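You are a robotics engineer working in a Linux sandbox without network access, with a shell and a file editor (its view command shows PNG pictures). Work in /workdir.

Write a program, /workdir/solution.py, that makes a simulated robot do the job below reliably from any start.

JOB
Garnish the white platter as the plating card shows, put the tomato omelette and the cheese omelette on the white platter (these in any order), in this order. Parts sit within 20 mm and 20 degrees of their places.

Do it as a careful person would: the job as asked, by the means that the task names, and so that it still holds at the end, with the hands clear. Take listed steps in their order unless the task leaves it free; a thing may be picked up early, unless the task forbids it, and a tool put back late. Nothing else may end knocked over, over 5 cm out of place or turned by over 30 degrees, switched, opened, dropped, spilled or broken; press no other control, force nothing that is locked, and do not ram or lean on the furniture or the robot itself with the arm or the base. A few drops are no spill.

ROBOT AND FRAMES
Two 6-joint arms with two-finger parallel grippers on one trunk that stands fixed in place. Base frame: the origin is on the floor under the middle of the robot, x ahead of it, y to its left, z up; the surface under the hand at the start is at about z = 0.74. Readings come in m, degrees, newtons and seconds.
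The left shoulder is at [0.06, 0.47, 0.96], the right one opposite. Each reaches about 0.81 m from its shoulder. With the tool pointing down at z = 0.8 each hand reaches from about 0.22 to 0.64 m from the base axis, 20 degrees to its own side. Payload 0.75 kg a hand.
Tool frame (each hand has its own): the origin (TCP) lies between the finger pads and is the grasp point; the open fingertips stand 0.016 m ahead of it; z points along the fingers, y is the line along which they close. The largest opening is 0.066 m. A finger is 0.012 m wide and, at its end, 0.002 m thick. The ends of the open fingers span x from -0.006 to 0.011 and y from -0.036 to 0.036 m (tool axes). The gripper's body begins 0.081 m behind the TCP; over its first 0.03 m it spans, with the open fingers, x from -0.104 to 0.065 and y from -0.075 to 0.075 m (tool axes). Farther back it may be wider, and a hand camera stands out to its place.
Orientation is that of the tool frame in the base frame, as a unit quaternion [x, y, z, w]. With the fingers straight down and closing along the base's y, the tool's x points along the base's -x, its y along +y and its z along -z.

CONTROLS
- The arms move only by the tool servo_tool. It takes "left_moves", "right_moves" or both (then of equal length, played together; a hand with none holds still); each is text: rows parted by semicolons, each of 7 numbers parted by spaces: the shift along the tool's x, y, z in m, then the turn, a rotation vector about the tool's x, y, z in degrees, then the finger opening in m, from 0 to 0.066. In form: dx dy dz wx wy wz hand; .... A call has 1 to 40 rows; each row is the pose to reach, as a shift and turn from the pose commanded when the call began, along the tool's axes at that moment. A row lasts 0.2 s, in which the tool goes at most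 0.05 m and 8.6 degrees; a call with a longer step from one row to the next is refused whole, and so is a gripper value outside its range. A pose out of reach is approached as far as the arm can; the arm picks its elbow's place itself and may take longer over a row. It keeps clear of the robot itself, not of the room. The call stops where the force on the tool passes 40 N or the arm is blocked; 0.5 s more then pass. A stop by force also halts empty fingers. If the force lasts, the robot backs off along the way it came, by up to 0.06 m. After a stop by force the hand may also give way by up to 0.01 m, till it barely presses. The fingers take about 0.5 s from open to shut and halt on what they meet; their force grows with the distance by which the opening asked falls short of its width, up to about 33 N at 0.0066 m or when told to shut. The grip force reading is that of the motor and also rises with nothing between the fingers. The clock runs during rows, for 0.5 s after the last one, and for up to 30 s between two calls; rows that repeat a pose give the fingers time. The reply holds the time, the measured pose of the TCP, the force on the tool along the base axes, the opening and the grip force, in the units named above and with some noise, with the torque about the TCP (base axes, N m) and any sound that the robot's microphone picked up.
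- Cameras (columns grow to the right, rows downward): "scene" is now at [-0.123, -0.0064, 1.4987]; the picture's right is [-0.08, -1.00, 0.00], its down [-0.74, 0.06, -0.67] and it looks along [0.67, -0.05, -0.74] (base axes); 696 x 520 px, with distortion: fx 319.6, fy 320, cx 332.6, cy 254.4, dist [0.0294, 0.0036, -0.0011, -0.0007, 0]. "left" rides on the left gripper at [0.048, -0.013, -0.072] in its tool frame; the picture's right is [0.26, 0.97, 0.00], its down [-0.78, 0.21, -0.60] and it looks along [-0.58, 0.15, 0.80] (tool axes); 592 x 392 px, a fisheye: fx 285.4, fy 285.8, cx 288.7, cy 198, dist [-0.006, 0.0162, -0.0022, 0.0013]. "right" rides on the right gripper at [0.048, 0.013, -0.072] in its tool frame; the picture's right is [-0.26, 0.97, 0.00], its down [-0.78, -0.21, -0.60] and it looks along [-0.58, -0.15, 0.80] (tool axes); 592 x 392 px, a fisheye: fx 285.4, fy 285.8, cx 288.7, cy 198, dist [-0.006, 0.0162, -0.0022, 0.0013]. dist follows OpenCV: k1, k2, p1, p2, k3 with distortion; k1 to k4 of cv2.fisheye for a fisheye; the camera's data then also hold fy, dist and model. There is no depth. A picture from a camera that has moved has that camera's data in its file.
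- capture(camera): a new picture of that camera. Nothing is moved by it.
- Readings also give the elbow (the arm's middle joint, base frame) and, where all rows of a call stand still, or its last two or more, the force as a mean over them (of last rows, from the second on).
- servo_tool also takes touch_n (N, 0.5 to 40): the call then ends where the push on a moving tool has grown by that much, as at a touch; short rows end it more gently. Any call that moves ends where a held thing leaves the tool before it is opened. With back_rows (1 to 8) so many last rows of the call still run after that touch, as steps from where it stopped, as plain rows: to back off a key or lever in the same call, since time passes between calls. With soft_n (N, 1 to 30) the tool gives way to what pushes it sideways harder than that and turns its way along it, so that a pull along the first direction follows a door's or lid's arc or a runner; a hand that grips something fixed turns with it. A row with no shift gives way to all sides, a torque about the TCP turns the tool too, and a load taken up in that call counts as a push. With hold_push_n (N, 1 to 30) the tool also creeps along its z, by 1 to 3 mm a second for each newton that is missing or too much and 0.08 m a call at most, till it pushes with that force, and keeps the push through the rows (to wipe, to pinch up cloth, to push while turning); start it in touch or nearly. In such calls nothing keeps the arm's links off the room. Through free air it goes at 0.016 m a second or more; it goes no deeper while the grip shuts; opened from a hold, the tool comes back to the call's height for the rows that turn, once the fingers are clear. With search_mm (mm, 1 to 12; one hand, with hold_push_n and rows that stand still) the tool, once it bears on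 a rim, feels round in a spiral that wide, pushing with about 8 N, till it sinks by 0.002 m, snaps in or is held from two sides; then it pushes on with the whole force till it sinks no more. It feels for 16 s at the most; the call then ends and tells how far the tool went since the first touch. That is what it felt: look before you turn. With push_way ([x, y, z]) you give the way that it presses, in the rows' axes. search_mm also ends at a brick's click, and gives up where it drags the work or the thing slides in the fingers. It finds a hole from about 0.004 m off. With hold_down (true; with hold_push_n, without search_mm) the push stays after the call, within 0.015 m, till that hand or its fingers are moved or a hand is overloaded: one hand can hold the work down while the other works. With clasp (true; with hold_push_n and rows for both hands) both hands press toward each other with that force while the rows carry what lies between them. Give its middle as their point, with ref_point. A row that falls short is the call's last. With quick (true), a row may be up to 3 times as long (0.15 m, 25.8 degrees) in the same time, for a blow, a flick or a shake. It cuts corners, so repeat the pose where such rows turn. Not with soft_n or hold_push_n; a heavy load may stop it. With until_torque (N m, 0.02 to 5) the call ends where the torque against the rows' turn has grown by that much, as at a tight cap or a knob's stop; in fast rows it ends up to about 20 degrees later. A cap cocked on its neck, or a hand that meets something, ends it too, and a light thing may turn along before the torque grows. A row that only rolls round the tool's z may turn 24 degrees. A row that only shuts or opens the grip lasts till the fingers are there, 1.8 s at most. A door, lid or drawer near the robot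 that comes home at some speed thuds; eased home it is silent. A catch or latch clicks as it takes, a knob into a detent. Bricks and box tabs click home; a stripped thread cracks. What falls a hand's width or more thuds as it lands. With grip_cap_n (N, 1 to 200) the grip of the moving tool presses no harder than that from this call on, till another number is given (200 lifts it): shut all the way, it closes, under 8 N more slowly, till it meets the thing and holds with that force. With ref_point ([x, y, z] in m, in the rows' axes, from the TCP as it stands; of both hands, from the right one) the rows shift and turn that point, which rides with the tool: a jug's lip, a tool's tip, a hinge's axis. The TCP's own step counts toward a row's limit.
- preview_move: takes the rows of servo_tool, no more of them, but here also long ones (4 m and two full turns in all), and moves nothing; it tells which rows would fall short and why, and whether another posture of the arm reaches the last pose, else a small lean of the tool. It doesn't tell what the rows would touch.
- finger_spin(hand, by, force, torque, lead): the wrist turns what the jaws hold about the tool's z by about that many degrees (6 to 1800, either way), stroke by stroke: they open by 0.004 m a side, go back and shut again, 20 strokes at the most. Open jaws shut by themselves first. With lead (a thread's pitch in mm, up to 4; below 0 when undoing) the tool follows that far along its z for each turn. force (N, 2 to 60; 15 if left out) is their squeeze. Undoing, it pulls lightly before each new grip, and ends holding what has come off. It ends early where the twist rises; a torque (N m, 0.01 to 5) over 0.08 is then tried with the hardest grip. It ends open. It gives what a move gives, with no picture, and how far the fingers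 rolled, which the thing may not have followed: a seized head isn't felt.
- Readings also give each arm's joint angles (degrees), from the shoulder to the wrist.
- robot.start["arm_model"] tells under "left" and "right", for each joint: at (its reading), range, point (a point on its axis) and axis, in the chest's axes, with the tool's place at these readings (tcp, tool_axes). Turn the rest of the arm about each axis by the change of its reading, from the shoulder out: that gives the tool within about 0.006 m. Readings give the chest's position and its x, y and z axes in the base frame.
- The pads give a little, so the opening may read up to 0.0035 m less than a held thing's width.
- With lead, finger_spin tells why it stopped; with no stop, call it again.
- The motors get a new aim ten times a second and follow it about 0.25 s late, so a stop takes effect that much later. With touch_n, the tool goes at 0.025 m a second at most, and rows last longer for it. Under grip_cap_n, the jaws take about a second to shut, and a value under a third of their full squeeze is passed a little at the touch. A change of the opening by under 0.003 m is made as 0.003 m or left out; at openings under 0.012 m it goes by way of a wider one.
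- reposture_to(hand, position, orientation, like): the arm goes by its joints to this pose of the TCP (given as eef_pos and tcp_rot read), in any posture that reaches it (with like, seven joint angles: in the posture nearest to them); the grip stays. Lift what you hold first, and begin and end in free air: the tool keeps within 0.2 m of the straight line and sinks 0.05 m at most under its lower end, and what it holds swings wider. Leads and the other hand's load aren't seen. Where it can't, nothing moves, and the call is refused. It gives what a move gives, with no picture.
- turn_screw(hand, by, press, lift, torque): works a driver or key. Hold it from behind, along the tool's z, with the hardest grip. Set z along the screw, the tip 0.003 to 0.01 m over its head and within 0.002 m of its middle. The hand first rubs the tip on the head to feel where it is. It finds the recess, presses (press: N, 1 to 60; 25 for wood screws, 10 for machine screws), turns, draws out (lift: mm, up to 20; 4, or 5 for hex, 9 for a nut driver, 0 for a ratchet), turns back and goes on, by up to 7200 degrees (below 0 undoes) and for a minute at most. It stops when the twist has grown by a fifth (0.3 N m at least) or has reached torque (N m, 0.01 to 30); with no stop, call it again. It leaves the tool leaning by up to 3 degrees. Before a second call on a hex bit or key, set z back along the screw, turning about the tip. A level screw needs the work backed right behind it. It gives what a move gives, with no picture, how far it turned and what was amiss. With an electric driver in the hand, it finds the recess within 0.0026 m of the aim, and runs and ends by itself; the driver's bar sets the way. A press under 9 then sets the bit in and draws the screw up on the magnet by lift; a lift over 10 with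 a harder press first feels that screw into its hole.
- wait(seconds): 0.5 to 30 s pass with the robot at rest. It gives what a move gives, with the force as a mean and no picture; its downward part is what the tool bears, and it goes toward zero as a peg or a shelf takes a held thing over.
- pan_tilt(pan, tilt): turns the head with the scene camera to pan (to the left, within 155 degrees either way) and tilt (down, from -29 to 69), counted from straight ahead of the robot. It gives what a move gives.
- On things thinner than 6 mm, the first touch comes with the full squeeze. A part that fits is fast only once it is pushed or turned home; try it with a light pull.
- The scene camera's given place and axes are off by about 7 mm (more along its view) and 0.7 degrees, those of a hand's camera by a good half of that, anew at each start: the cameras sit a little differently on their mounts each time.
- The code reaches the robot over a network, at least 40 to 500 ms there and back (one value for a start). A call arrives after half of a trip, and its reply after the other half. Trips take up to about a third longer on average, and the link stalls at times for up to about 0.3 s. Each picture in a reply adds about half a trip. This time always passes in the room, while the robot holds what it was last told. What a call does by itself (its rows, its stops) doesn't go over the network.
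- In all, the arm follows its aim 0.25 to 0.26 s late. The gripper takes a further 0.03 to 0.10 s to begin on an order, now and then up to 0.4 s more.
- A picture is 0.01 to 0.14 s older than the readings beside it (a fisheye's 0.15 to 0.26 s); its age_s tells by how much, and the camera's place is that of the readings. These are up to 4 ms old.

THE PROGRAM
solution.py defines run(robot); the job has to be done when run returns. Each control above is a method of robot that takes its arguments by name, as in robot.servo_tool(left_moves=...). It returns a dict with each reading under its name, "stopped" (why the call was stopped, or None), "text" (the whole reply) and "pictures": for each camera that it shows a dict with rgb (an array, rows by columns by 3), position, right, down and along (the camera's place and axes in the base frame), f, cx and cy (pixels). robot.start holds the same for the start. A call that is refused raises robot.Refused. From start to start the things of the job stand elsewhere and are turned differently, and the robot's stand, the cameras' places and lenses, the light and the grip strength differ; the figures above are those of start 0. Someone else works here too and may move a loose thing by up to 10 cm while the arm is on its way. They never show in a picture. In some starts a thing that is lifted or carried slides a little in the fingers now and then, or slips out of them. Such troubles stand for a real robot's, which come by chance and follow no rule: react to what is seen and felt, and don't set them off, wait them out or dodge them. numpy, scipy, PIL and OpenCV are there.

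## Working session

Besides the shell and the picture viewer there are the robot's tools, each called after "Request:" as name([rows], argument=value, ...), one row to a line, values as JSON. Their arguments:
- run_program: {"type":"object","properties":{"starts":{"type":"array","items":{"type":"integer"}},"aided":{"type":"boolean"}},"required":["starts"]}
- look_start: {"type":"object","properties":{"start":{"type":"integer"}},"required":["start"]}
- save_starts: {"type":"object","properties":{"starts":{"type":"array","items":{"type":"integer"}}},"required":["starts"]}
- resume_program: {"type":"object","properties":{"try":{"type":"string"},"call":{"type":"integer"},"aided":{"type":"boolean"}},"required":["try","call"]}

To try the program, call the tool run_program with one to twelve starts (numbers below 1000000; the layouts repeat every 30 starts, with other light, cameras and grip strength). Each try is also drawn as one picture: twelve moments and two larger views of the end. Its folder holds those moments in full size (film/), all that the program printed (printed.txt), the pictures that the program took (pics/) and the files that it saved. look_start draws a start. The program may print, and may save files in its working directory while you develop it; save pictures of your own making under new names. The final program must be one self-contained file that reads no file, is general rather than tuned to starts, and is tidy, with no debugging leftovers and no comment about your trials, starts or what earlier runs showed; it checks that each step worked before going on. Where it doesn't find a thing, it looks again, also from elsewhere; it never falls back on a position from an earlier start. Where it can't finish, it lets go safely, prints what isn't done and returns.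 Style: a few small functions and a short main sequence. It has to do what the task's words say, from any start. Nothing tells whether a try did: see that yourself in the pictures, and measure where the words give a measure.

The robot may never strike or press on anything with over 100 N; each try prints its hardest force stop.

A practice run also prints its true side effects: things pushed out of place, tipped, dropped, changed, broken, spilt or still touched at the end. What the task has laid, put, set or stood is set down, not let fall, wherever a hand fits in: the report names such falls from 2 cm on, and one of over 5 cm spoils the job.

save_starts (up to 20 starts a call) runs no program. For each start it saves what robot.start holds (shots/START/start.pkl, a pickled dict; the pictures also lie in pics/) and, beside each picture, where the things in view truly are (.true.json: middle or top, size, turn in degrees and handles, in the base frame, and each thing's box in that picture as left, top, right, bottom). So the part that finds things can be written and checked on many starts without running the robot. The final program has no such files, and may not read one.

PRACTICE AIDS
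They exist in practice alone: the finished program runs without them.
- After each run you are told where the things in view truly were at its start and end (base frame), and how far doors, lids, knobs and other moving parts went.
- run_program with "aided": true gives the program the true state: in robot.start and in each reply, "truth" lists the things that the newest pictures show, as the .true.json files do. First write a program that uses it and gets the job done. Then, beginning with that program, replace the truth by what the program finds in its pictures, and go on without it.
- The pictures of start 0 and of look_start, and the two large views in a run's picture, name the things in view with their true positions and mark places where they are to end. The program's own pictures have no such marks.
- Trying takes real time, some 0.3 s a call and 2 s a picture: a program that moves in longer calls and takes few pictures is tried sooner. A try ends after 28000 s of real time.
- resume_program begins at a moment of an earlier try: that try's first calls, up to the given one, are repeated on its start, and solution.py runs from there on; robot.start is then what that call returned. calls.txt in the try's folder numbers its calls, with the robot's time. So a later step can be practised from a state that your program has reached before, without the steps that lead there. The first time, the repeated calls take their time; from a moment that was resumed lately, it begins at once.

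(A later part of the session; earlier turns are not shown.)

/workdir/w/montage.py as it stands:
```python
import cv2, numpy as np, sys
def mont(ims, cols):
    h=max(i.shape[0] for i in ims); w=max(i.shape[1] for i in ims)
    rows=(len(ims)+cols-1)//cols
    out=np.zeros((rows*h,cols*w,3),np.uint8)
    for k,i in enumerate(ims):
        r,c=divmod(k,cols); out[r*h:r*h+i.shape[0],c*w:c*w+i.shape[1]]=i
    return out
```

View /workdir/w/m0.png

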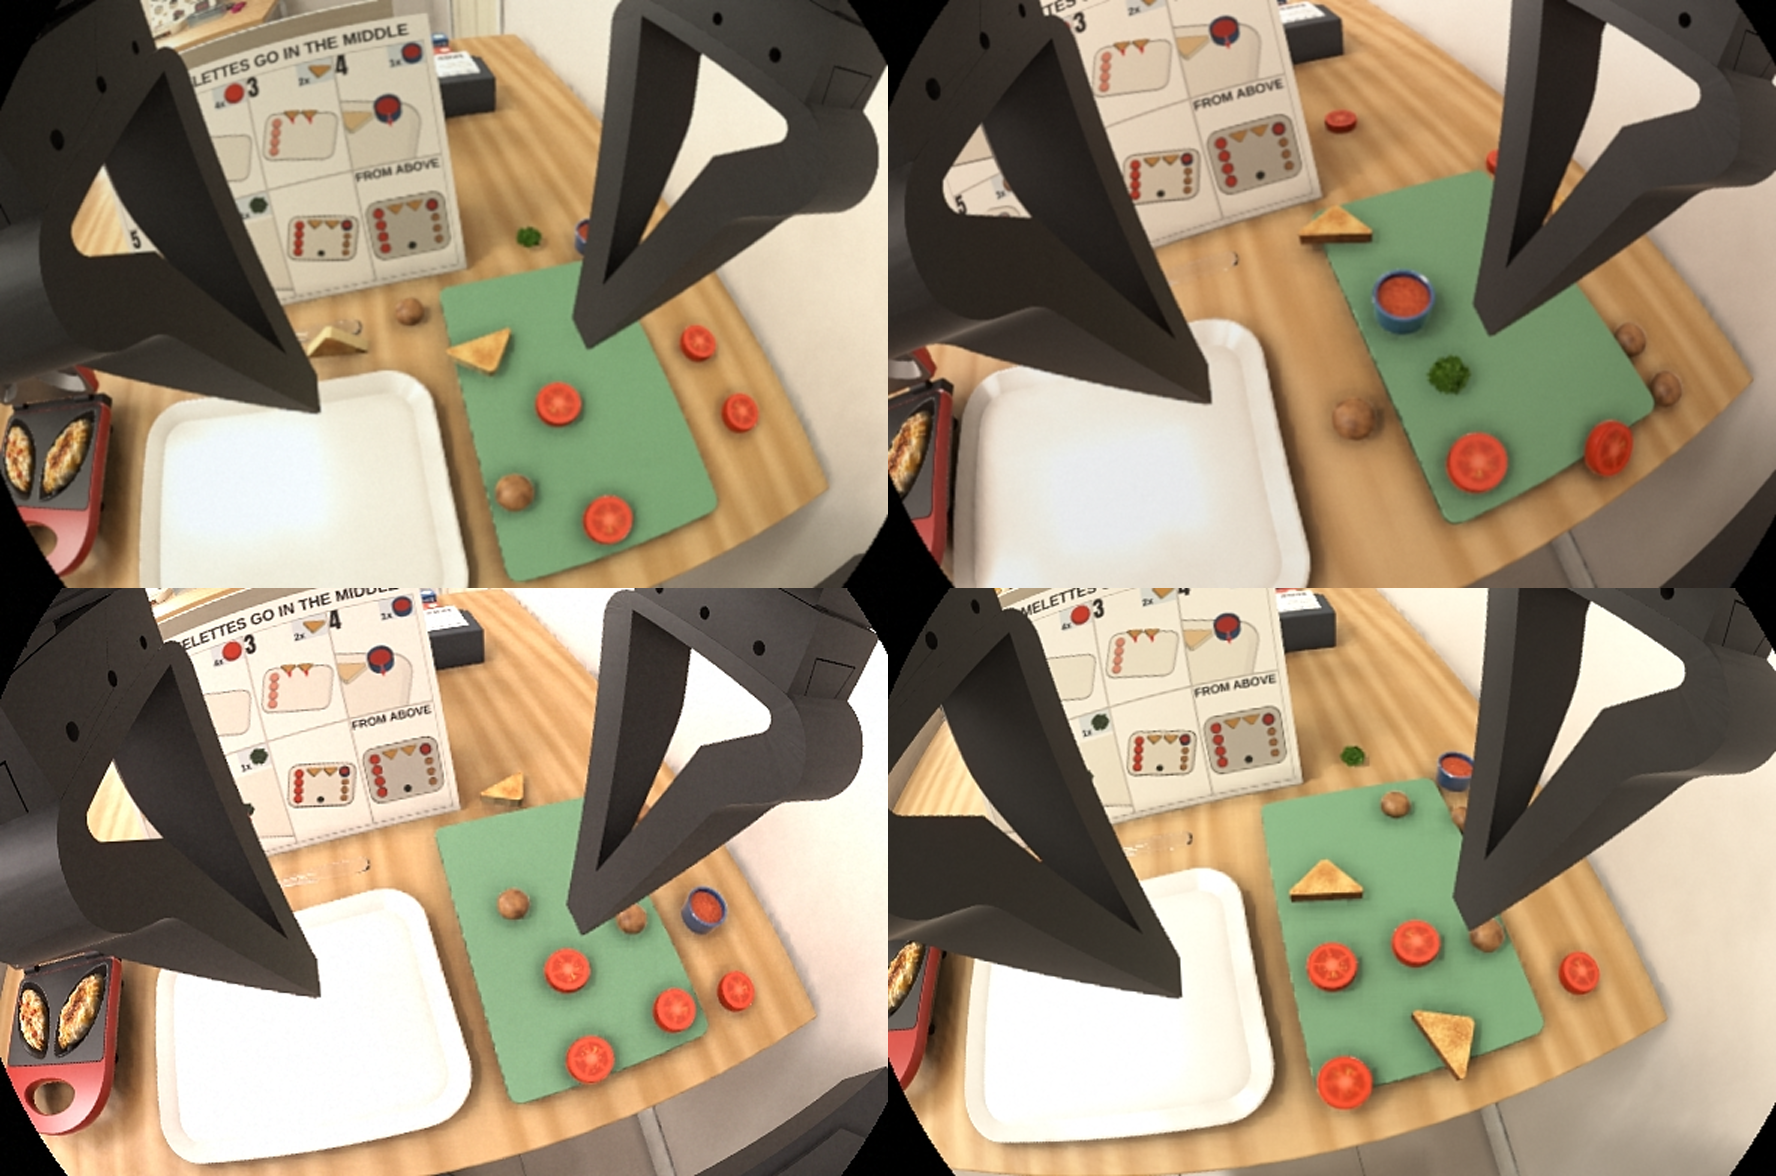

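View /workdir/w/m1.png

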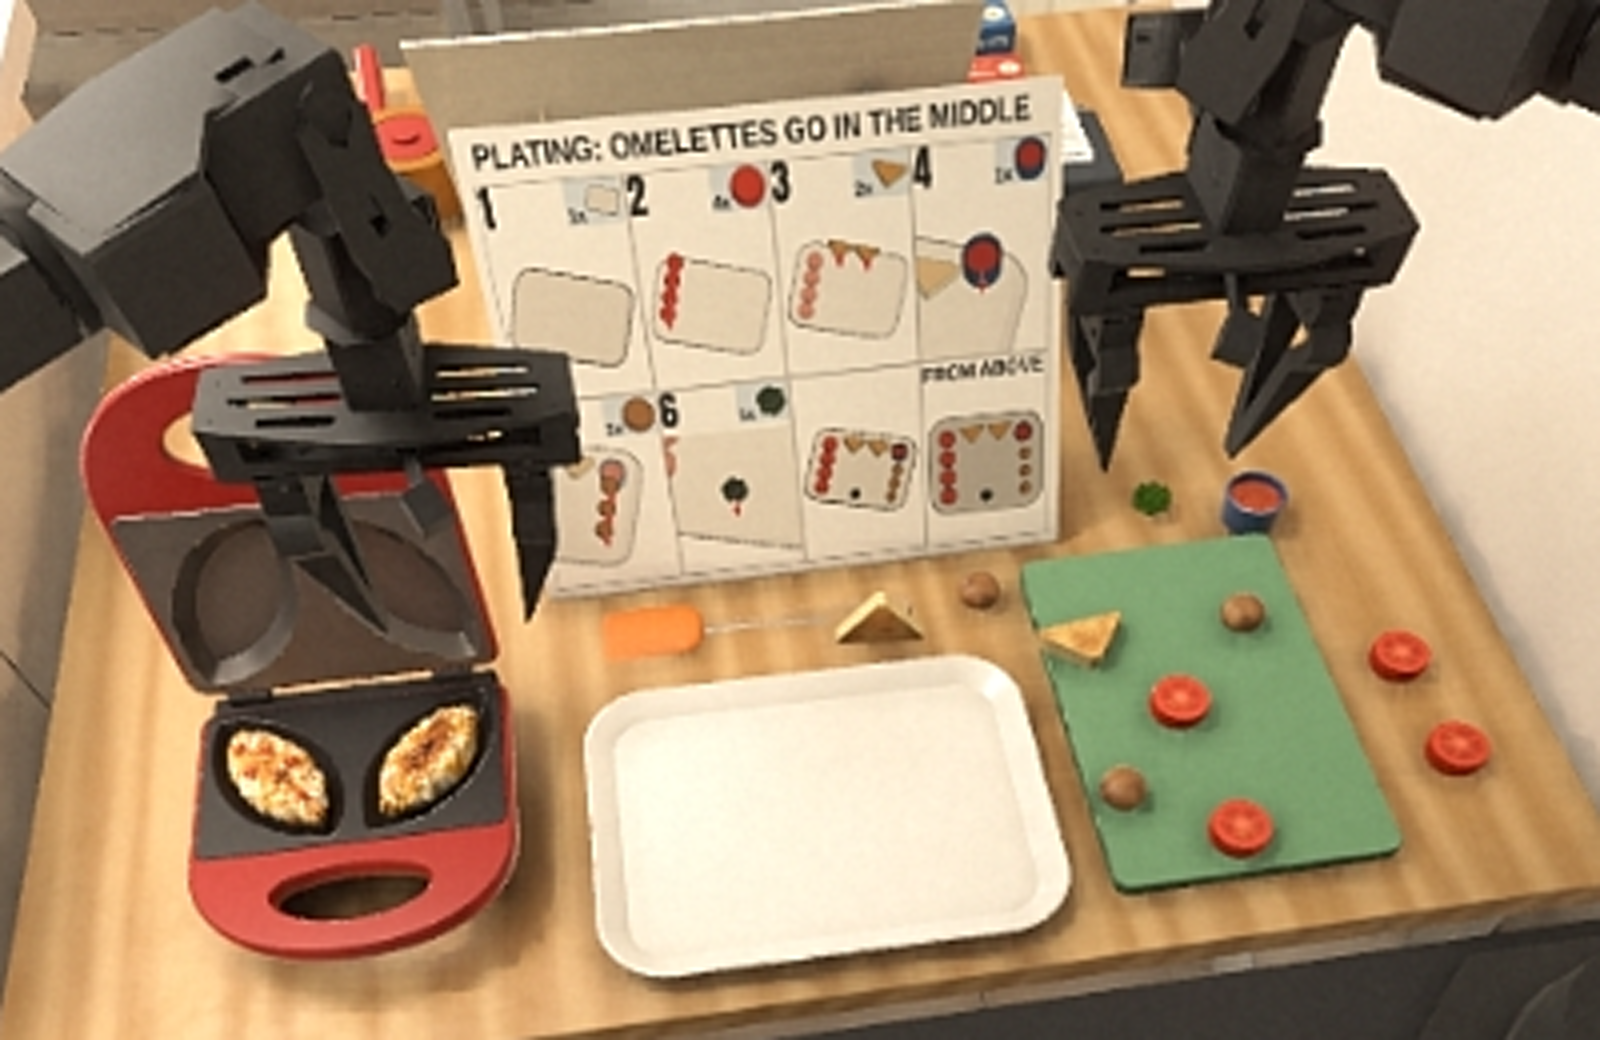

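```bash
cd /workdir; cat > w/truth.py <<'E'
import json, pickle, numpy as np
SH={'white platter':'PL','tomato slice':'t','grilled mushroom':'m','toast triangle':'T','blue relish pot':'P','parsley tuft':'g','tomato omelette':'Ot','cheese omelette':'Oc','green garnish board':'B','omelette iron lid':'L'}
def truth(s):
    names={}
    for c in ['scene','left','right']:
        for x in json.load(open(f'/workdir/shots/{s}/pics/000_{c}.true.json'))['things']:
            if 'centre' in x: names[(x['name'],tuple(x['centre']))]=x
    return [dict(x,k=SH[x['name']]) for _,x in sorted(names.items())]
def start(s): return pickle.load(open(f'/workdir/shots/{s}/start.pkl','rb'))
E
cd w; python3 - <<'E'
from truth import *
import matplotlib
E
python3 - <<'E'
from truth import *
for s in range(30):
    T=[x for x in truth(s) if x['k'] in 'tmTPg']
    r=[np.hypot(x['centre'][0]-.06,x['centre'][1]+.47) for x in T]
    P=np.array([x['centre'][:2] for x in T]); D=np.linalg.norm(P[:,None]-P[None],axis=2)+np.eye(len(P))
    i,j=np.unravel_index(D.argmin(),D.shape)
    print(s,'rmin %.2f %s rmax %.2f %s'%(min(r),T[np.argmin(r)]['k'],max(r),T[np.argmax(r)]['k']),'x %.2f..%.2f y %.2f..%.2f'%(P[:,0].min(),P[:,0].max(),P[:,1].min(),P[:,1].max()),'closest %.3f %s%s'%(D.min(),T[i]['k'],T[j]['k']),[(x['k'],x['tilt'],x['centre']) for x in T if x['tilt']>30 or (x['k'] in 'gm' and x['tilt']>0)])
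E
```

```text
0 rmin 0.37 T rmax 0.72 g x 0.40..0.78 y -0.54..-0.29 closest 0.070 mt [('m', 31, [0.64, -0.493, 0.755])]
1 rmin 0.24 t rmax 0.73 t x 0.29..0.78 y -0.53..-0.24 closest 0.058 mm []
2 rmin 0.27 t rmax 0.60 T x 0.31..0.65 y -0.54..-0.33 closest 0.060 mg []
3 rmin 0.22 t rmax 0.59 g x 0.27..0.65 y -0.55..-0.30 closest 0.064 mt []
4 rmin 0.29 t rmax 0.61 g x 0.33..0.67 y -0.55..-0.15 closest 0.083 Pg [('g', 180, [0.666, -0.396, 0.751]), ('T', 90, [0.566, -0.148, 0.759])]
5 rmin 0.22 t rmax 0.56 g x 0.27..0.61 y -0.55..-0.30 closest 0.060 Pm [('g', 35, [0.608, -0.382, 0.757])]
6 rmin 0.23 t rmax 0.60 m x 0.28..0.66 y -0.55..-0.28 closest 0.077 mg []
7 rmin 0.33 t rmax 0.63 g x 0.38..0.68 y -0.53..-0.17 closest 0.075 Pg []
8 rmin 0.23 t rmax 0.60 T x 0.28..0.66 y -0.54..-0.28 closest 0.061 mt []
9 rmin 0.27 t rmax 0.59 T x 0.30..0.65 y -0.56..-0.27 closest 0.066 mm [('t', 36, [0.301, -0.268, 0.757])]
10 rmin 0.27 t rmax 0.59 T x 0.30..0.65 y -0.58..-0.28 closest 0.071 mm []
11 rmin 0.25 m rmax 0.63 m x 0.29..0.68 y -0.54..-0.25 closest 0.068 gt []
12 rmin 0.29 t rmax 0.61 m x 0.35..0.60 y -0.54..-0.14 closest 0.067 tt [('m', 32, [0.572, -0.492, 0.755]), ('m', 47, [0.577, -0.144, 0.756])]
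13 rmin 0.25 t rmax 0.61 m x 0.28..0.67 y -0.55..-0.26 closest 0.073 gt [('g', 46, [0.413, -0.261, 0.757]), ('t', 32, [0.336, -0.484, 0.756])]
14 rmin 0.26 t rmax 0.69 t x 0.27..0.74 y -0.54..-0.28 closest 0.066 mg []
15 rmin 0.24 t rmax 0.63 T x 0.27..0.68 y -0.52..-0.28 closest 0.057 mm []
16 rmin 0.25 m rmax 0.65 g x 0.28..0.63 y -0.55..-0.16 closest 0.064 mT [('g', 180, [0.63, -0.158, 0.751])]
17 rmin 0.23 t rmax 0.59 T x 0.28..0.65 y -0.53..-0.23 closest 0.076 Tt [('g', 34, [0.626, -0.383, 0.757])]
18 rmin 0.24 t rmax 0.56 m x 0.29..0.62 y -0.54..-0.26 closest 0.076 Tt [('m', 23, [0.618, -0.492, 0.754])]
19 rmin 0.28 t rmax 0.71 t x 0.34..0.77 y -0.56..-0.23 closest 0.070 mt [('t', 31, [0.34, -0.458, 0.756])]
20 rmin 0.22 t rmax 0.59 m x 0.28..0.65 y -0.54..-0.29 closest 0.054 mg []
21 rmin 0.24 t rmax 0.61 P x 0.28..0.67 y -0.57..-0.20 closest 0.078 mt [('g', 39, [0.573, -0.195, 0.757])]
22 rmin 0.24 t rmax 0.63 t x 0.29..0.69 y -0.54..-0.18 closest 0.061 mm [('m', 32, [0.593, -0.181, 0.755])]
23 rmin 0.25 t rmax 0.61 P x 0.30..0.66 y -0.55..-0.20 closest 0.075 mt []
24 rmin 0.34 t rmax 0.68 g x 0.40..0.74 y -0.53..-0.24 closest 0.072 tt [('m', 133, [0.426, -0.241, 0.753])]
25 rmin 0.24 m rmax 0.61 g x 0.27..0.66 y -0.54..-0.30 closest 0.058 Pg []
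26 rmin 0.26 t rmax 0.62 g x 0.31..0.68 y -0.55..-0.31 closest 0.069 mm []
27 rmin 0.25 m rmax 0.60 m x 0.30..0.65 y -0.54..-0.24 closest 0.075 Pm []
28 rmin 0.23 t rmax 0.55 T x 0.28..0.61 y -0.53..-0.28 closest 0.066 gT []
29 rmin 0.28 t rmax 0.66 m x 0.33..0.70 y -0.54..-0.15 closest 0.082 Pm [('m', 142, [0.537, -0.238, 0.752]), ('m', 1, [0.64, -0.146, 0.762]), ('t', 32, [0.386, -0.484, 0.756])]Traceback (most recent call last):
  File "<stdin>", line 2, in <module>
ModuleNotFoundError: No module named 'matplotlib'
```

```bash
cd /workdir; cat > w/lib0.py <<'E'
import numpy as np, cv2, pickle
from scipy.spatial.transform import Rotation as Rot
DOWN = np.diag([-1.0, 1.0, -1.0])
def ori(yaw=0.0, lean=0.0, side=0.0):
    return Rot.from_euler('ZYX', [yaw, -lean, side], degrees=True).as_matrix() @ DOWN
LOG=[]
class Arm:
    def __init__(s, robot, side):
        s.robot, s.side = robot, side
        s.read(robot.start); s.cp, s.cR = s.p.copy(), s.R.copy(); s.grip = 0.066
    def read(s, r):
        s.r=r
        s.p = np.array(r[s.side+'_eef_pos']); s.R = Rot.from_quat(r[s.side+'_tcp_rot']).as_matrix()
    def go(s, p, R=None, grip=None, hold=1, step=0.04, **kw):
        p=np.array(p,float); R = s.cR if R is None else R
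        if grip is not None: s.grip=grip
        d = s.cR.T @ (p - s.cp); w = Rot.from_matrix(s.cR.T @ R).as_rotvec(degrees=True)
        n = int(max(1, np.ceil(np.linalg.norm(d)/step), np.ceil(np.linalg.norm(w)/8)))
        rows = [np.r_[d*t, w*t, s.grip] for t in list(np.arange(1,n+1)/n)+[1]*hold]
        txt = '; '.join(' '.join('%.5f'%v for v in r) for r in rows)
        r = s.robot.servo_tool(**{s.side+'_moves': txt}, **kw)
        s.cp, s.cR = p, R; s.read(r)
        e = Rot.from_matrix(s.R @ R.T).as_rotvec(degrees=True)
        print(s.side,'t',r['time_s'],'cmd',np.round(p,4),'err mm',np.round((s.p-p)*1000,1),'deg',np.round(e,1),'F',r[s.side+'_contact_force'],'op',r[s.side+'_opening'],r[s.side+'_gripper_force'],r['stopped'],list(r['pictures']))
        return r
    def snap(s, tag=''):
        r = s.robot.capture(camera=s.side); s.read(r) if s.side+'_eef_pos' in r else None
        LOG.append(dict(r, tag=tag, cp=s.cp.copy(), cR=s.cR.copy(), side=s.side)); return r
def dump(): pickle.dump(LOG, open('log.pkl','wb'))
E
cat > w/e1.py <<'E'
def run(robot):
    R=Arm(robot,'right'); L=Arm(robot,'left')
    r=L.go([0.33,0.25,1.0],ori(0,0)); print(r['text']); print(r.keys())
    r=R.go([0.50,-0.22,0.90],ori(0,20)); r=R.snap(); print(r['text']); print(r.keys())
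    R.go([0.55,-0.225,0.82],ori(0,30)); R.snap()
    R.go([0.575,-0.225,0.80],ori(0,33)); R.snap()
    R.go([0.55,-0.13,0.82],ori(10,33)); R.snap()
    R.go([0.50,-0.1,0.92],ori(10,40)); R.snap()
    R.go([0.35,-0.15,0.92],ori(10,0)); R.snap()
    LOG.append(robot.capture(camera='scene'))
    print(robot.preview_move(right_moves='-0.3 0.2 0.1 0 0 0 0.066')['text'])
    dump()
E
cat w/lib0.py w/e1.py > solution.py
```

```text
(no output)
```

Request:
run_program(starts=[2], aided=true)

```text
start 2: the program ran to its end; ended at 12 s after 15 calls; force stops 0; side effects: none; picture: runs/004_start2/film.png
truly, at the start (base frame, m): white platter middle [0.415, -0.076, 0.748], turned -87.0 degrees; tomato slice middle [0.322, -0.531, 0.746], turned 18.0 degrees; tomato slice middle [0.314, -0.348, 0.758], turned 71.0 degrees; tomato slice middle [0.329, -0.445, 0.758], turned 0.0 degrees; tomato slice middle [0.402, -0.356, 0.758], turned -53.0 degrees; grilled mushroom middle [0.487, -0.328, 0.762], turned 122.0 degrees; grilled mushroom middle [0.435, -0.443, 0.762], turned -97.0 degrees; grilled mushroom middle [0.577, -0.531, 0.75], turned -158.0 degrees; toast triangle middle [0.524, -0.457, 0.759], turned -8.0 degrees; toast triangle middle [0.649, -0.378, 0.747], turned 111.0 degrees; blue relish pot middle [0.419, -0.535, 0.753], turned 154.0 degrees; parsley tuft middle [0.518, -0.519, 0.751], turned 131.0 degrees; tomato omelette middle [0.455, 0.297, 0.787]; white platter top [0.415, -0.076, 0.746], turned -87.0 degrees; cheese omelette middle [0.455, 0.193, 0.788]; green garnish board middle [0.455, -0.375, 0.746], turned -90.0 degrees
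truly, at the end (base frame, m): white platter middle [0.415, -0.076, 0.748], turned -87.0 degrees; tomato slice middle [0.322, -0.531, 0.746], turned 18.0 degrees; tomato slice middle [0.314, -0.348, 0.758], turned 71.0 degrees; tomato slice middle [0.329, -0.445, 0.758], turned 0.0 degrees; tomato slice middle [0.402, -0.356, 0.758], turned -53.0 degrees; grilled mushroom middle [0.487, -0.328, 0.762], turned 122.0 degrees; grilled mushroom middle [0.435, -0.443, 0.762], turned -97.0 degrees; grilled mushroom middle [0.577, -0.531, 0.75], turned -158.0 degrees; toast triangle middle [0.524, -0.457, 0.759], turned -8.0 degrees; toast triangle middle [0.649, -0.378, 0.747], turned 111.0 degrees; blue relish pot middle [0.419, -0.535, 0.753], turned 154.0 degrees; parsley tuft middle [0.518, -0.519, 0.751], turned 131.0 degrees; tomato omelette middle [0.455, 0.297, 0.787]; white platter top [0.415, -0.076, 0.746], turned -87.0 degrees; cheese omelette middle [0.455, 0.193, 0.788]; omelette iron lid middle [0.559, 0.245, 0.876], turned to 104.0 degrees (shut 0.0, open 104.0)
truly, parts that move: omelette iron lid turns from 0 (shut) to 104 (open) degrees: 104 at the start, 104 to 104 on the way, 104 at the end
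left t 2.0 cmd [0.33 0.25 1.  ] err mm [ 1.9 -0.9 -3. ] deg [0.  0.5 0. ] F [4.4, -3.3, 0.7] op 0.066 0.0 None []
time_s: 2.0
left_eef_pos: [0.3319, 0.2491, 0.997]
left_tcp_rot: [0.0, 1.0, 0.0, -0.004]
left_contact_force: [4.4, -3.3, 0.7]
left_moment: [0.07, 0.04, 0.01]
left_opening: 0.066
left_gripper_force: 0.0
left_joint angles: [38.9, -0.2, 0.0, 102.4, 0.3, 78.2, 38.8]
left_elbow: [0.105, 0.4331, 1.2598]
right_eef_pos: [0.3359, -0.2486, 1.0591]
right_tcp_rot: [-0.001, 1.0, -0.004, -0.005]
right_contact_force: [-0.1, 0.1, -0.2]
right_moment: [-0.08, -0.01, -0.03]
right_opening: 0.066
right_gripper_force: 0.1
right_joint angles: [38.8, -0.6, 0.0, 90.9, 0.0, 90.5, 38.6]
right_elbow: [0.104, -0.4348, 1.2611]
left joints allow a turn about the tool's z of: [210.0, -130.0]
chest position: [-0.0, -0.0, 0.9599]
chest axes: [[1.0, 0.0, 0.0], [0.0, 1.0, 0.0], [0.0, 0.0, 1.0]]
head pan, tilt: [-12.6, 59.5]
dict_keys(['stopped', 'text', 'time_s', 'left_eef_pos', 'left_tcp_rot', 'left_contact_force', 'left_moment', 'left_opening', 'left_gripper_force', 'left_joint angles', 'left_elbow', 'right_eef_pos', 'right_tcp_rot', 'right_contact_force', 'right_moment', 'right_opening', 'right_gripper_force', 'right_joint angles', 'right_elbow', "left joints allow a turn about the tool's z of", 'chest position', 'chest axes', 'head pan, tilt', 'truth', 'pictures'])
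right t 4.0 cmd [ 0.5  -0.22  0.9 ] err mm [ 0.3  0.5 -2.3] deg [-0.   0.4  0.2] F [-3.8, -2.8, 1.1] op 0.066 0.0 None []
taken
dict_keys(['stopped', 'text', 'taken', 'truth', 'pictures'])
right t 5.5 cmd [ 0.55  -0.225  0.82 ] err mm [2.1 4.1 1.8] deg [0.3 0.1 0.2] F [-0.3, 0.4, 3.0] op 0.066 0.1 None []
right t 6.6 cmd [ 0.575 -0.225  0.8  ] err mm [-1.3  0.7 -1.1] deg [-0.1  0.7 -0. ] F [-4.3, -2.7, 1.4] op 0.066 0.0 None []
right t 8.1 cmd [ 0.55 -0.13  0.82] err mm [-1.7  1.4 -0.2] deg [-0.1 -0.1  0. ] F [-4.2, -3.5, 0.3] op 0.066 0.1 None []
right t 9.6 cmd [ 0.5  -0.1   0.92] err mm [  0.9   1.2 -10.4] deg [-0.6  0.6  0.2] F [4.0, 4.9, -2.2] op 0.066 0.0 None []
right t 11.5 cmd [ 0.35 -0.15  0.92] err mm [-0.8  2.6 -5.6] deg [-0.3 -0.   0.2] F [3.2, 4.6, -1.9] op 0.066 0.0 None []
right hand would fall short: row 1 (row 1: joint 2 at its end (1 is at the shoulder); short by 0.207 m and 0.0 degrees; no clear posture reaches the last pose from here)
```

```bash
cd /workdir; ls -R runs/004_start2 | head -60; cat runs/004_start2/calls.txt | cut -c1-200 | head; cd w; python3 -c "
import cv2,glob
from montage import *
fs=sorted(glob.glob('../runs/004_start2/pics/*right.png'))
print(fs)
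ims=[cv2.resize(cv2.rotate(cv2.imread(f),cv2.ROTATE_180),None,fx=1.1,fy=1.1,interpolation=cv2.INTER_CUBIC) for f in fs[-6:]]
cv2.imwrite('m0.png',mont(ims,3))"
```

```text
runs/004_start2:
calls.txt
film
film.png
log.pkl
pics
printed.txt
solution.py

runs/004_start2/film:
00_0s.png
01_0s.png
02_5s.png
03_5s.png
04_5s.png
05_12s.png
06_12s.png
07_12s.png
08_12s.png
09_12s.png
10_12s.png
11_12s.png

runs/004_start2/pics:
000_left.json
000_left.png
000_right.json
000_right.png
000_scene.json
000_scene.png
003_right.json
003_right.png
006_right.json
006_right.png
008_right.json
008_right.png
010_right.json
010_right.png
012_right.json
012_right.png
015_right.json
015_right.png
016_scene.json
016_scene.png
1 2.0 s servo_tool
2 4.0 s servo_tool
3 4.0 s capture
4 5.5 s servo_tool
5 5.6 s capture
6 6.6 s servo_tool
7 6.7 s capture
8 8.1 s servo_tool
9 8.2 s capture
10 9.6 s servo_tool
['../runs/004_start2/pics/000_right.png', '../runs/004_start2/pics/003_right.png', '../runs/004_start2/pics/006_right.png', '../runs/004_start2/pics/008_right.png', '../runs/004_start2/pics/010_right.png', '../runs/004_start2/pics/012_right.png', '../runs/004_start2/pics/015_right.png']
```

View /workdir/w/m0.png

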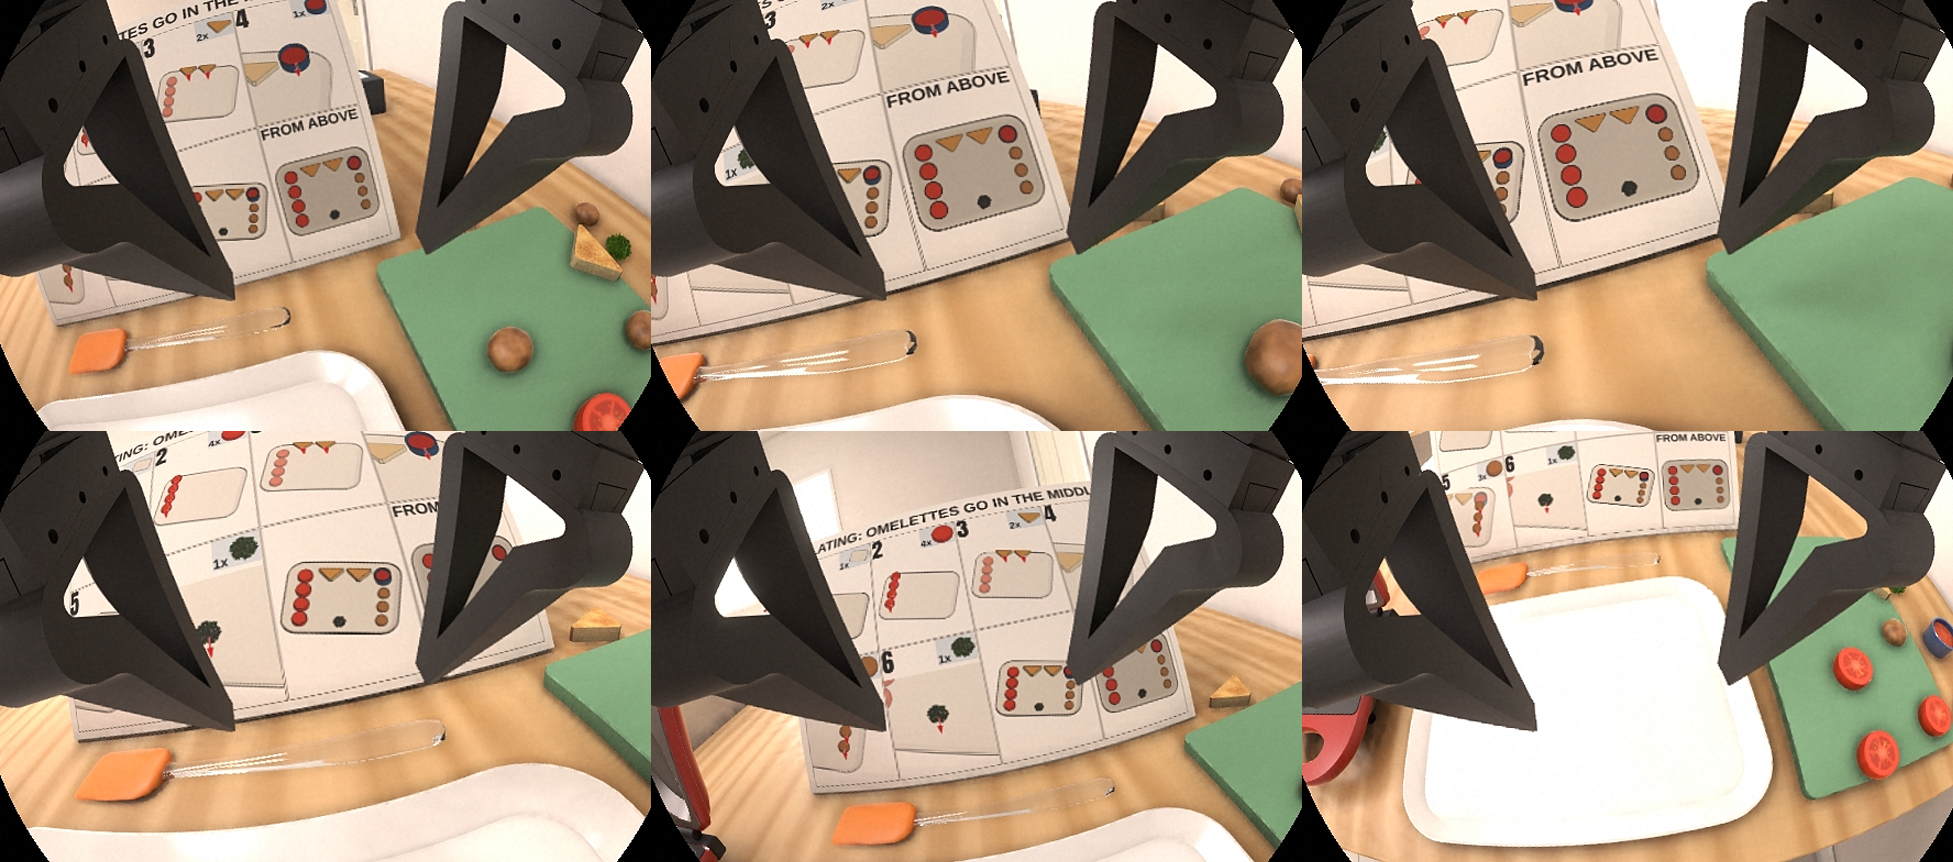

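```bash
cd /workdir/w; cat > cam.py <<'E'
import numpy as np, cv2
def K(p): return np.array([[p['f'],0,p['cx']],[0,p['fy'],p['cy']],[0,0,1.]])
def axes(p): return np.array([p['right'],p['down'],p['along']],float).T
def rays_cam(p, uv):
    uv=np.asarray(uv,float).reshape(-1,2)
    if p['model']=='fisheye':
        m=(uv-[p['cx'],p['cy']])/[p['f'],p['fy']]; td=np.linalg.norm(m,axis=1); t=td.copy(); k=p['dist']
        for _ in range(6): t=td/(1+k[0]*t**2+k[1]*t**4+k[2]*t**6+k[3]*t**8)
        return np.c_[m*(np.sin(t)/np.maximum(td,1e-9))[:,None],np.cos(t)]
    n=cv2.undistortPoints(uv[:,None],K(p),np.asarray(p['dist'],float))[:,0]
    d=np.c_[n,np.ones(len(n))]; return d/np.linalg.norm(d,axis=1)[:,None]
def proj_cam(p,c):
    c=np.asarray(c,float).reshape(-1,3); k=p['dist']
    if p['model']=='fisheye':
        r=np.hypot(c[:,0],c[:,1]); t=np.arctan2(r,c[:,2]); td=t*(1+k[0]*t**2+k[1]*t**4+k[2]*t**6+k[3]*t**8)
        m=c[:,:2]*(td/np.maximum(r,1e-9))[:,None]
    else:
        x,y=c[:,0]/c[:,2],c[:,1]/c[:,2]; r2=x*x+y*y; g=1+k[0]*r2+k[1]*r2**2+k[4]*r2**3
        m=np.c_[x*g+2*k[2]*x*y+k[3]*(r2+2*x*x), y*g+k[2]*(r2+2*y*y)+2*k[3]*x*y]
    return m*[p['f'],p['fy']]+[p['cx'],p['cy']]
def proj(p,P): return proj_cam(p,(np.asarray(P,float).reshape(-1,3)-p['position'])@axes(p))
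def rays(p,uv): return rays_cam(p,uv)@axes(p).T
def onplane(p,uv,z):
    d=rays(p,uv); return p['position']+d*((z-p['position'][2])/d[:,2])[:,None]
E
python3 - <<'E'
import pickle
from cam import *
L=pickle.load(open('../runs/004_start2/log.pkl','rb'))
p=L[2]['pictures']['right']
# virtual pinhole view aimed at the panel
c=rays_cam(p,[[592-(1617-1302)/1.1,392-158/1.1]])[0]
x=-np.array([1,0,0.]); x-=c*(x@c); x/=np.linalg.norm(x); y=np.cross(c,x)
u,v=np.meshgrid(np.arange(1000)-500,np.arange(900)-450)
d=u[...,None]*x/1300+v[...,None]*y/1300+c
m=proj_cam(p,d).reshape(900,1000,2).astype(np.float32)
im=cv2.remap(p['rgb'][...,::-1],m,None,cv2.INTER_CUBIC); cv2.imwrite('card_pin.png',im)
E
```

```text
(no output)
```

View /workdir/w/card_pin.png

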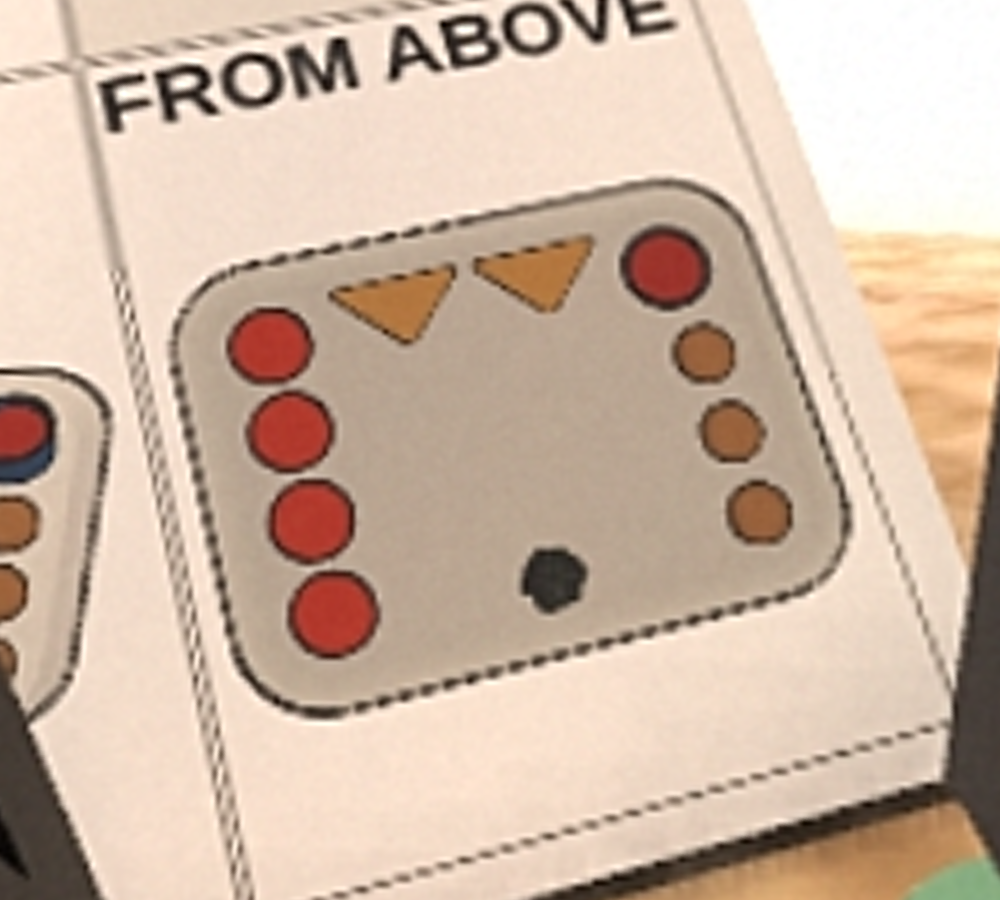

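```bash
cd /workdir/w; python3 - <<'E'
import cv2, numpy as np
im=cv2.imread('card_pin.png'); g=cv2.GaussianBlur(cv2.cvtColor(im,cv2.COLOR_BGR2GRAY).astype(np.float32),(0,0),1.5)
from scipy.ndimage import map_coordinates
def edge(a,b):
    a,b=np.array(a,float),np.array(b,float); t=(b-a)/np.linalg.norm(b-a); n=np.array([-t[1],t[0]]); pts=[]
    for s in np.linspace(0,1,60):
        o=np.linspace(-10,10,81); q=a+(b-a)*s+o[:,None]*n; v=map_coordinates(g,[q[:,1],q[:,0]],order=1); pts.append(q[v.argmin()])
    vx,vy,x,y=cv2.fitLine(np.array(pts,np.float32),cv2.DIST_HUBER,0,.01,.01).ravel(); return np.cross([x,y,1],[x+vx,y+vy,1])
top=edge((260,262),(630,185)); right=edge((752,240),(840,480)); bot=edge((790,594),(360,708)); left=edge((228,620),(178,380))
C=[np.cross(a,b) for a,b in [(top,left),(top,right),(bot,right),(bot,left)]]; C=np.array([c[:2]/c[2] for c in C],np.float32); print(C)
W,Hh=331,251; S=3
H=cv2.getPerspectiveTransform(C,np.float32([[0,0],[W,0],[W,Hh],[0,Hh]])*S+20)
r=cv2.warpPerspective(im,H,(W*S+40,Hh*S+40)); cv2.imwrite('card_rect.png',r)
hsv=cv2.cvtColor(r,cv2.COLOR_BGR2HSV)
m=((hsv[...,1]>95)|(hsv[...,2]<110)).astype(np.uint8); m=cv2.morphologyEx(m,cv2.MORPH_OPEN,np.ones((11,11),np.uint8))
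n,l,st,ce=cv2.connectedComponentsWithStats(m)
for i in range(1,n):
    x,y,w,h,a=st[i]
    if a>500: print('centroid fwd %.1f left %.1f'%(Hh/2-(ce[i,1]-20)/S, W/2-(ce[i,0]-20)/S),'box centre fwd %.1f left %.1f'%(Hh/2-(y+h/2-20.5)/S,W/2-(x+w/2-20.5)/S),'size %.1f %.1f'%(w/S,h/S))
E
```

```text
[[157.16833 285.40326]
 [722.49646 167.82112]
 [871.6839  572.5966 ]
 [253.3805  734.48676]]
centroid fwd 86.0 left 39.5 box centre fwd 80.8 left 39.8 size 71.7 42.3
centroid fwd 85.9 left -41.3 box centre fwd 80.8 left -41.3 size 70.0 41.7
centroid fwd 76.1 left 113.5 box centre fwd 76.3 left 113.8 size 45.7 45.3
centroid fwd 71.4 left -112.8 box centre fwd 71.5 left -112.8 size 51.7 52.3
centroid fwd 25.2 left 113.7 box centre fwd 25.3 left 113.7 size 45.3 46.0
centroid fwd 15.8 left -117.8 box centre fwd 15.8 left -118.0 size 35.3 35.7
centroid fwd -25.6 left 113.8 box centre fwd -25.5 left 113.8 size 45.7 45.7
centroid fwd -31.9 left -117.6 box centre fwd -31.7 left -117.7 size 34.7 36.0
centroid fwd -76.2 left 114.1 box centre fwd -76.2 left 114.3 size 45.3 45.7
centroid fwd -79.3 left -117.6 box centre fwd -79.0 left -117.7 size 35.3 35.3
centroid fwd -86.5 left -0.2 box centre fwd -86.5 left -0.3 size 35.3 33.7
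centroid fwd -123.3 left 130.9 box centre fwd -123.2 left 130.8 size 15.7 7.7
```

View /workdir/w/card_rect.png

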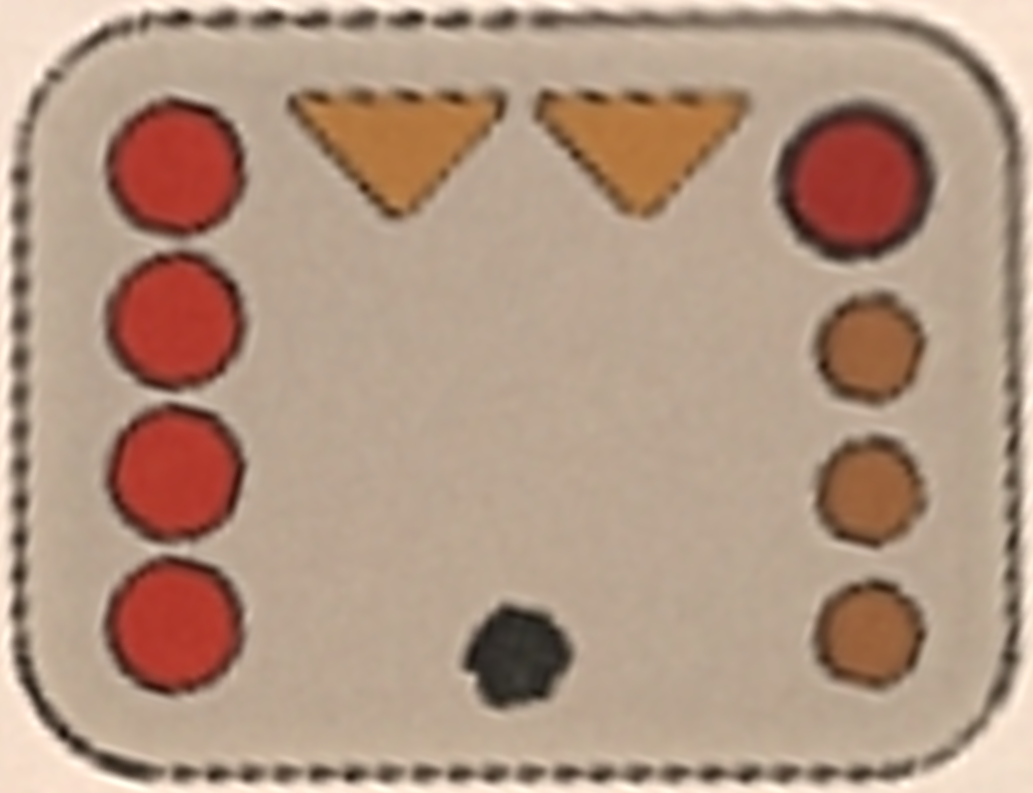

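```bash
cd /workdir/w; python3 - <<'E'
from truth import *
from cam import *
from montage import *
ims=[]
for s in range(30):
    d=start(s); ox=[x for x in truth(s) if x['k']=='Oc'][0]['centre'][0]-0.455
    p=d['pictures']['scene']
    v,u=np.meshgrid(np.linspace(0.14,-0.30,300),np.linspace(0.31,-0.01,210))
    P=np.stack([0.635+ox+u*0.25,v,0.74+u*0.97],-1)
    m=proj(p,P).reshape(210,300,2).astype(np.float32)
    im=cv2.remap(p['rgb'][...,::-1],m,None,cv2.INTER_CUBIC).copy(); cv2.putText(im,str(s),(2,200),0,.6,(255,0,0),2); ims.append(im)
cv2.imwrite('m0.png',mont(ims,6))
E
```

```text
(no output)
```

View /workdir/w/m0.png

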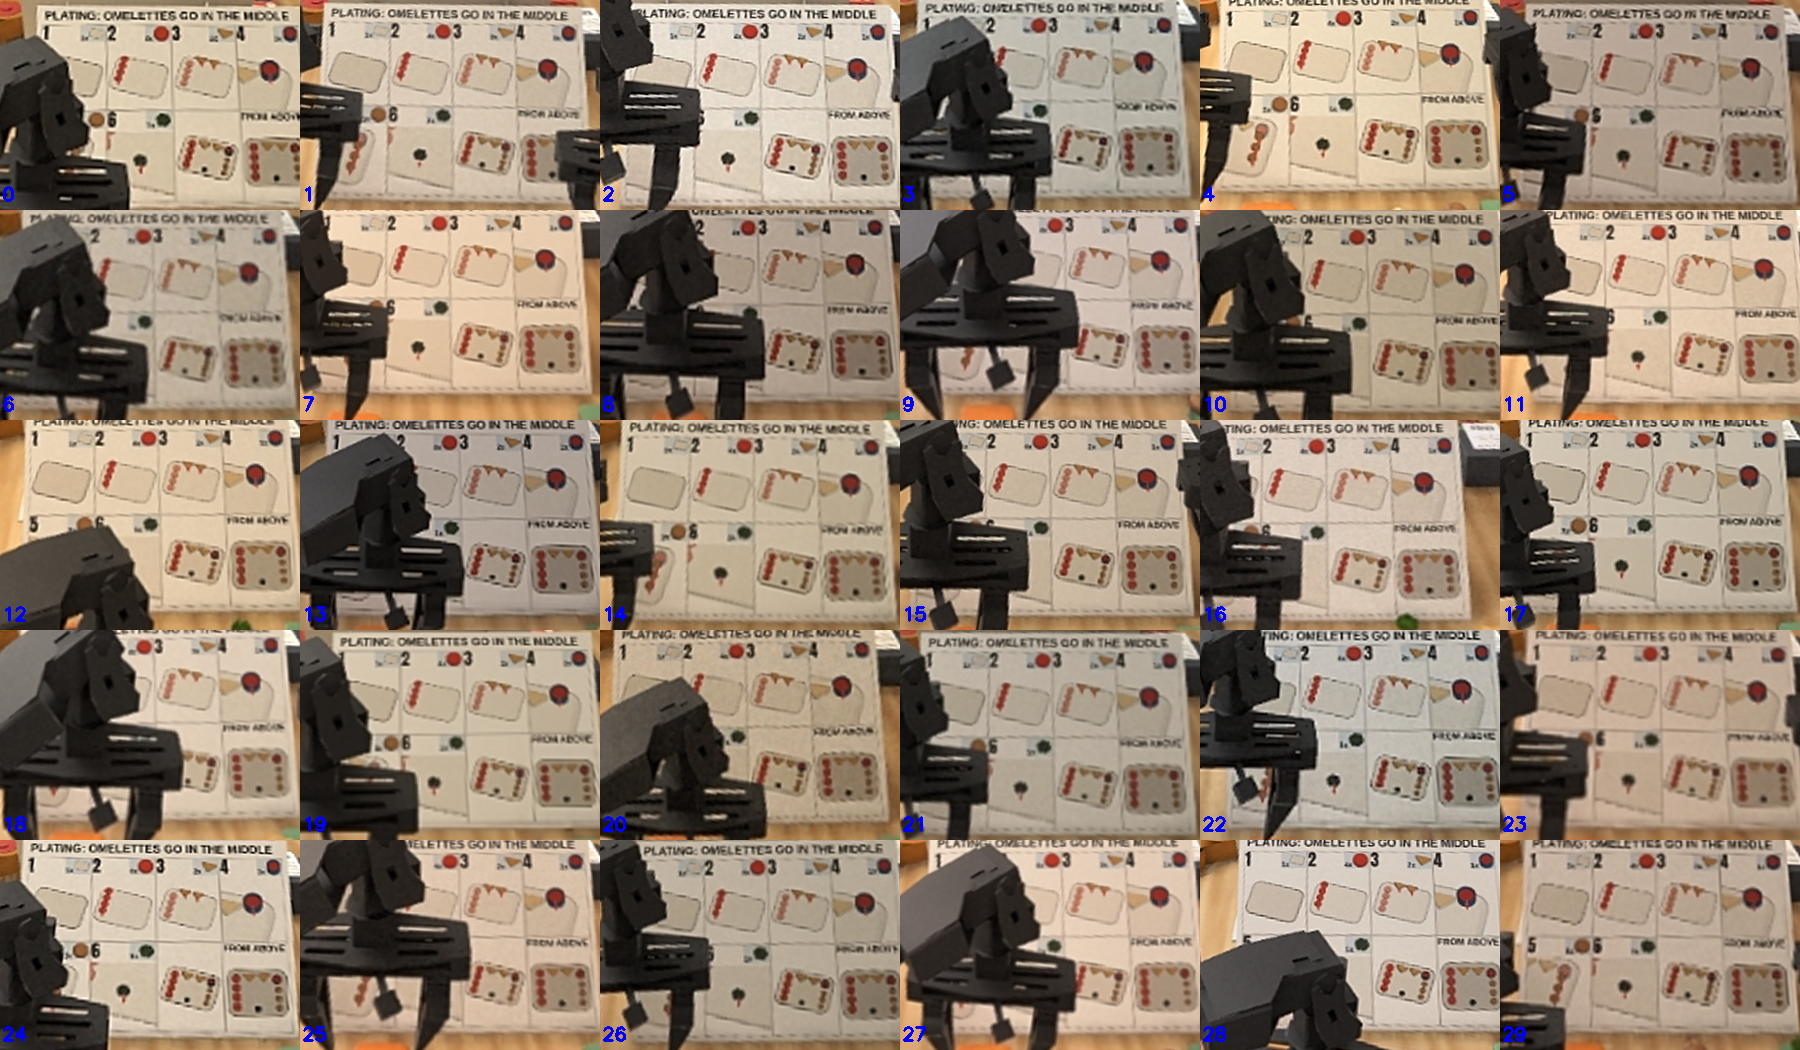

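```bash
cd /workdir/w; python3 - <<'E'
from truth import *
from cam import *
from montage import *
ims=[]
for s in range(30):
    d=start(s); ox=[x for x in truth(s) if x['k']=='Oc'][0]['centre'][0]-0.455
    p=d['pictures']['scene']
    v,u=np.meshgrid(np.linspace(0.15,-0.65,400),np.linspace(0.85,0.2,325))
    P=np.stack([u+ox,v,0*u+0.75],-1)
    m=proj(p,P).reshape(325,400,2).astype(np.float32)
    im=cv2.remap(p['rgb'][...,::-1],m,None,cv2.INTER_CUBIC).copy(); cv2.putText(im,str(s),(2,20),0,.6,(255,0,0),2)
    for x in truth(s):
        if x['k'] in 'tmTPg':
            c=x['centre']; cv2.putText(im,x['k'],(int((0.15-c[1])*500)+10,int((0.85+ox-c[0])*500)),0,.4,(255,0,255),1)
    ims.append(im)
cv2.imwrite('m0.png',mont(ims[:15],5)); cv2.imwrite('m1.png',mont(ims[15:],5))
E
```

```text
(no output)
```

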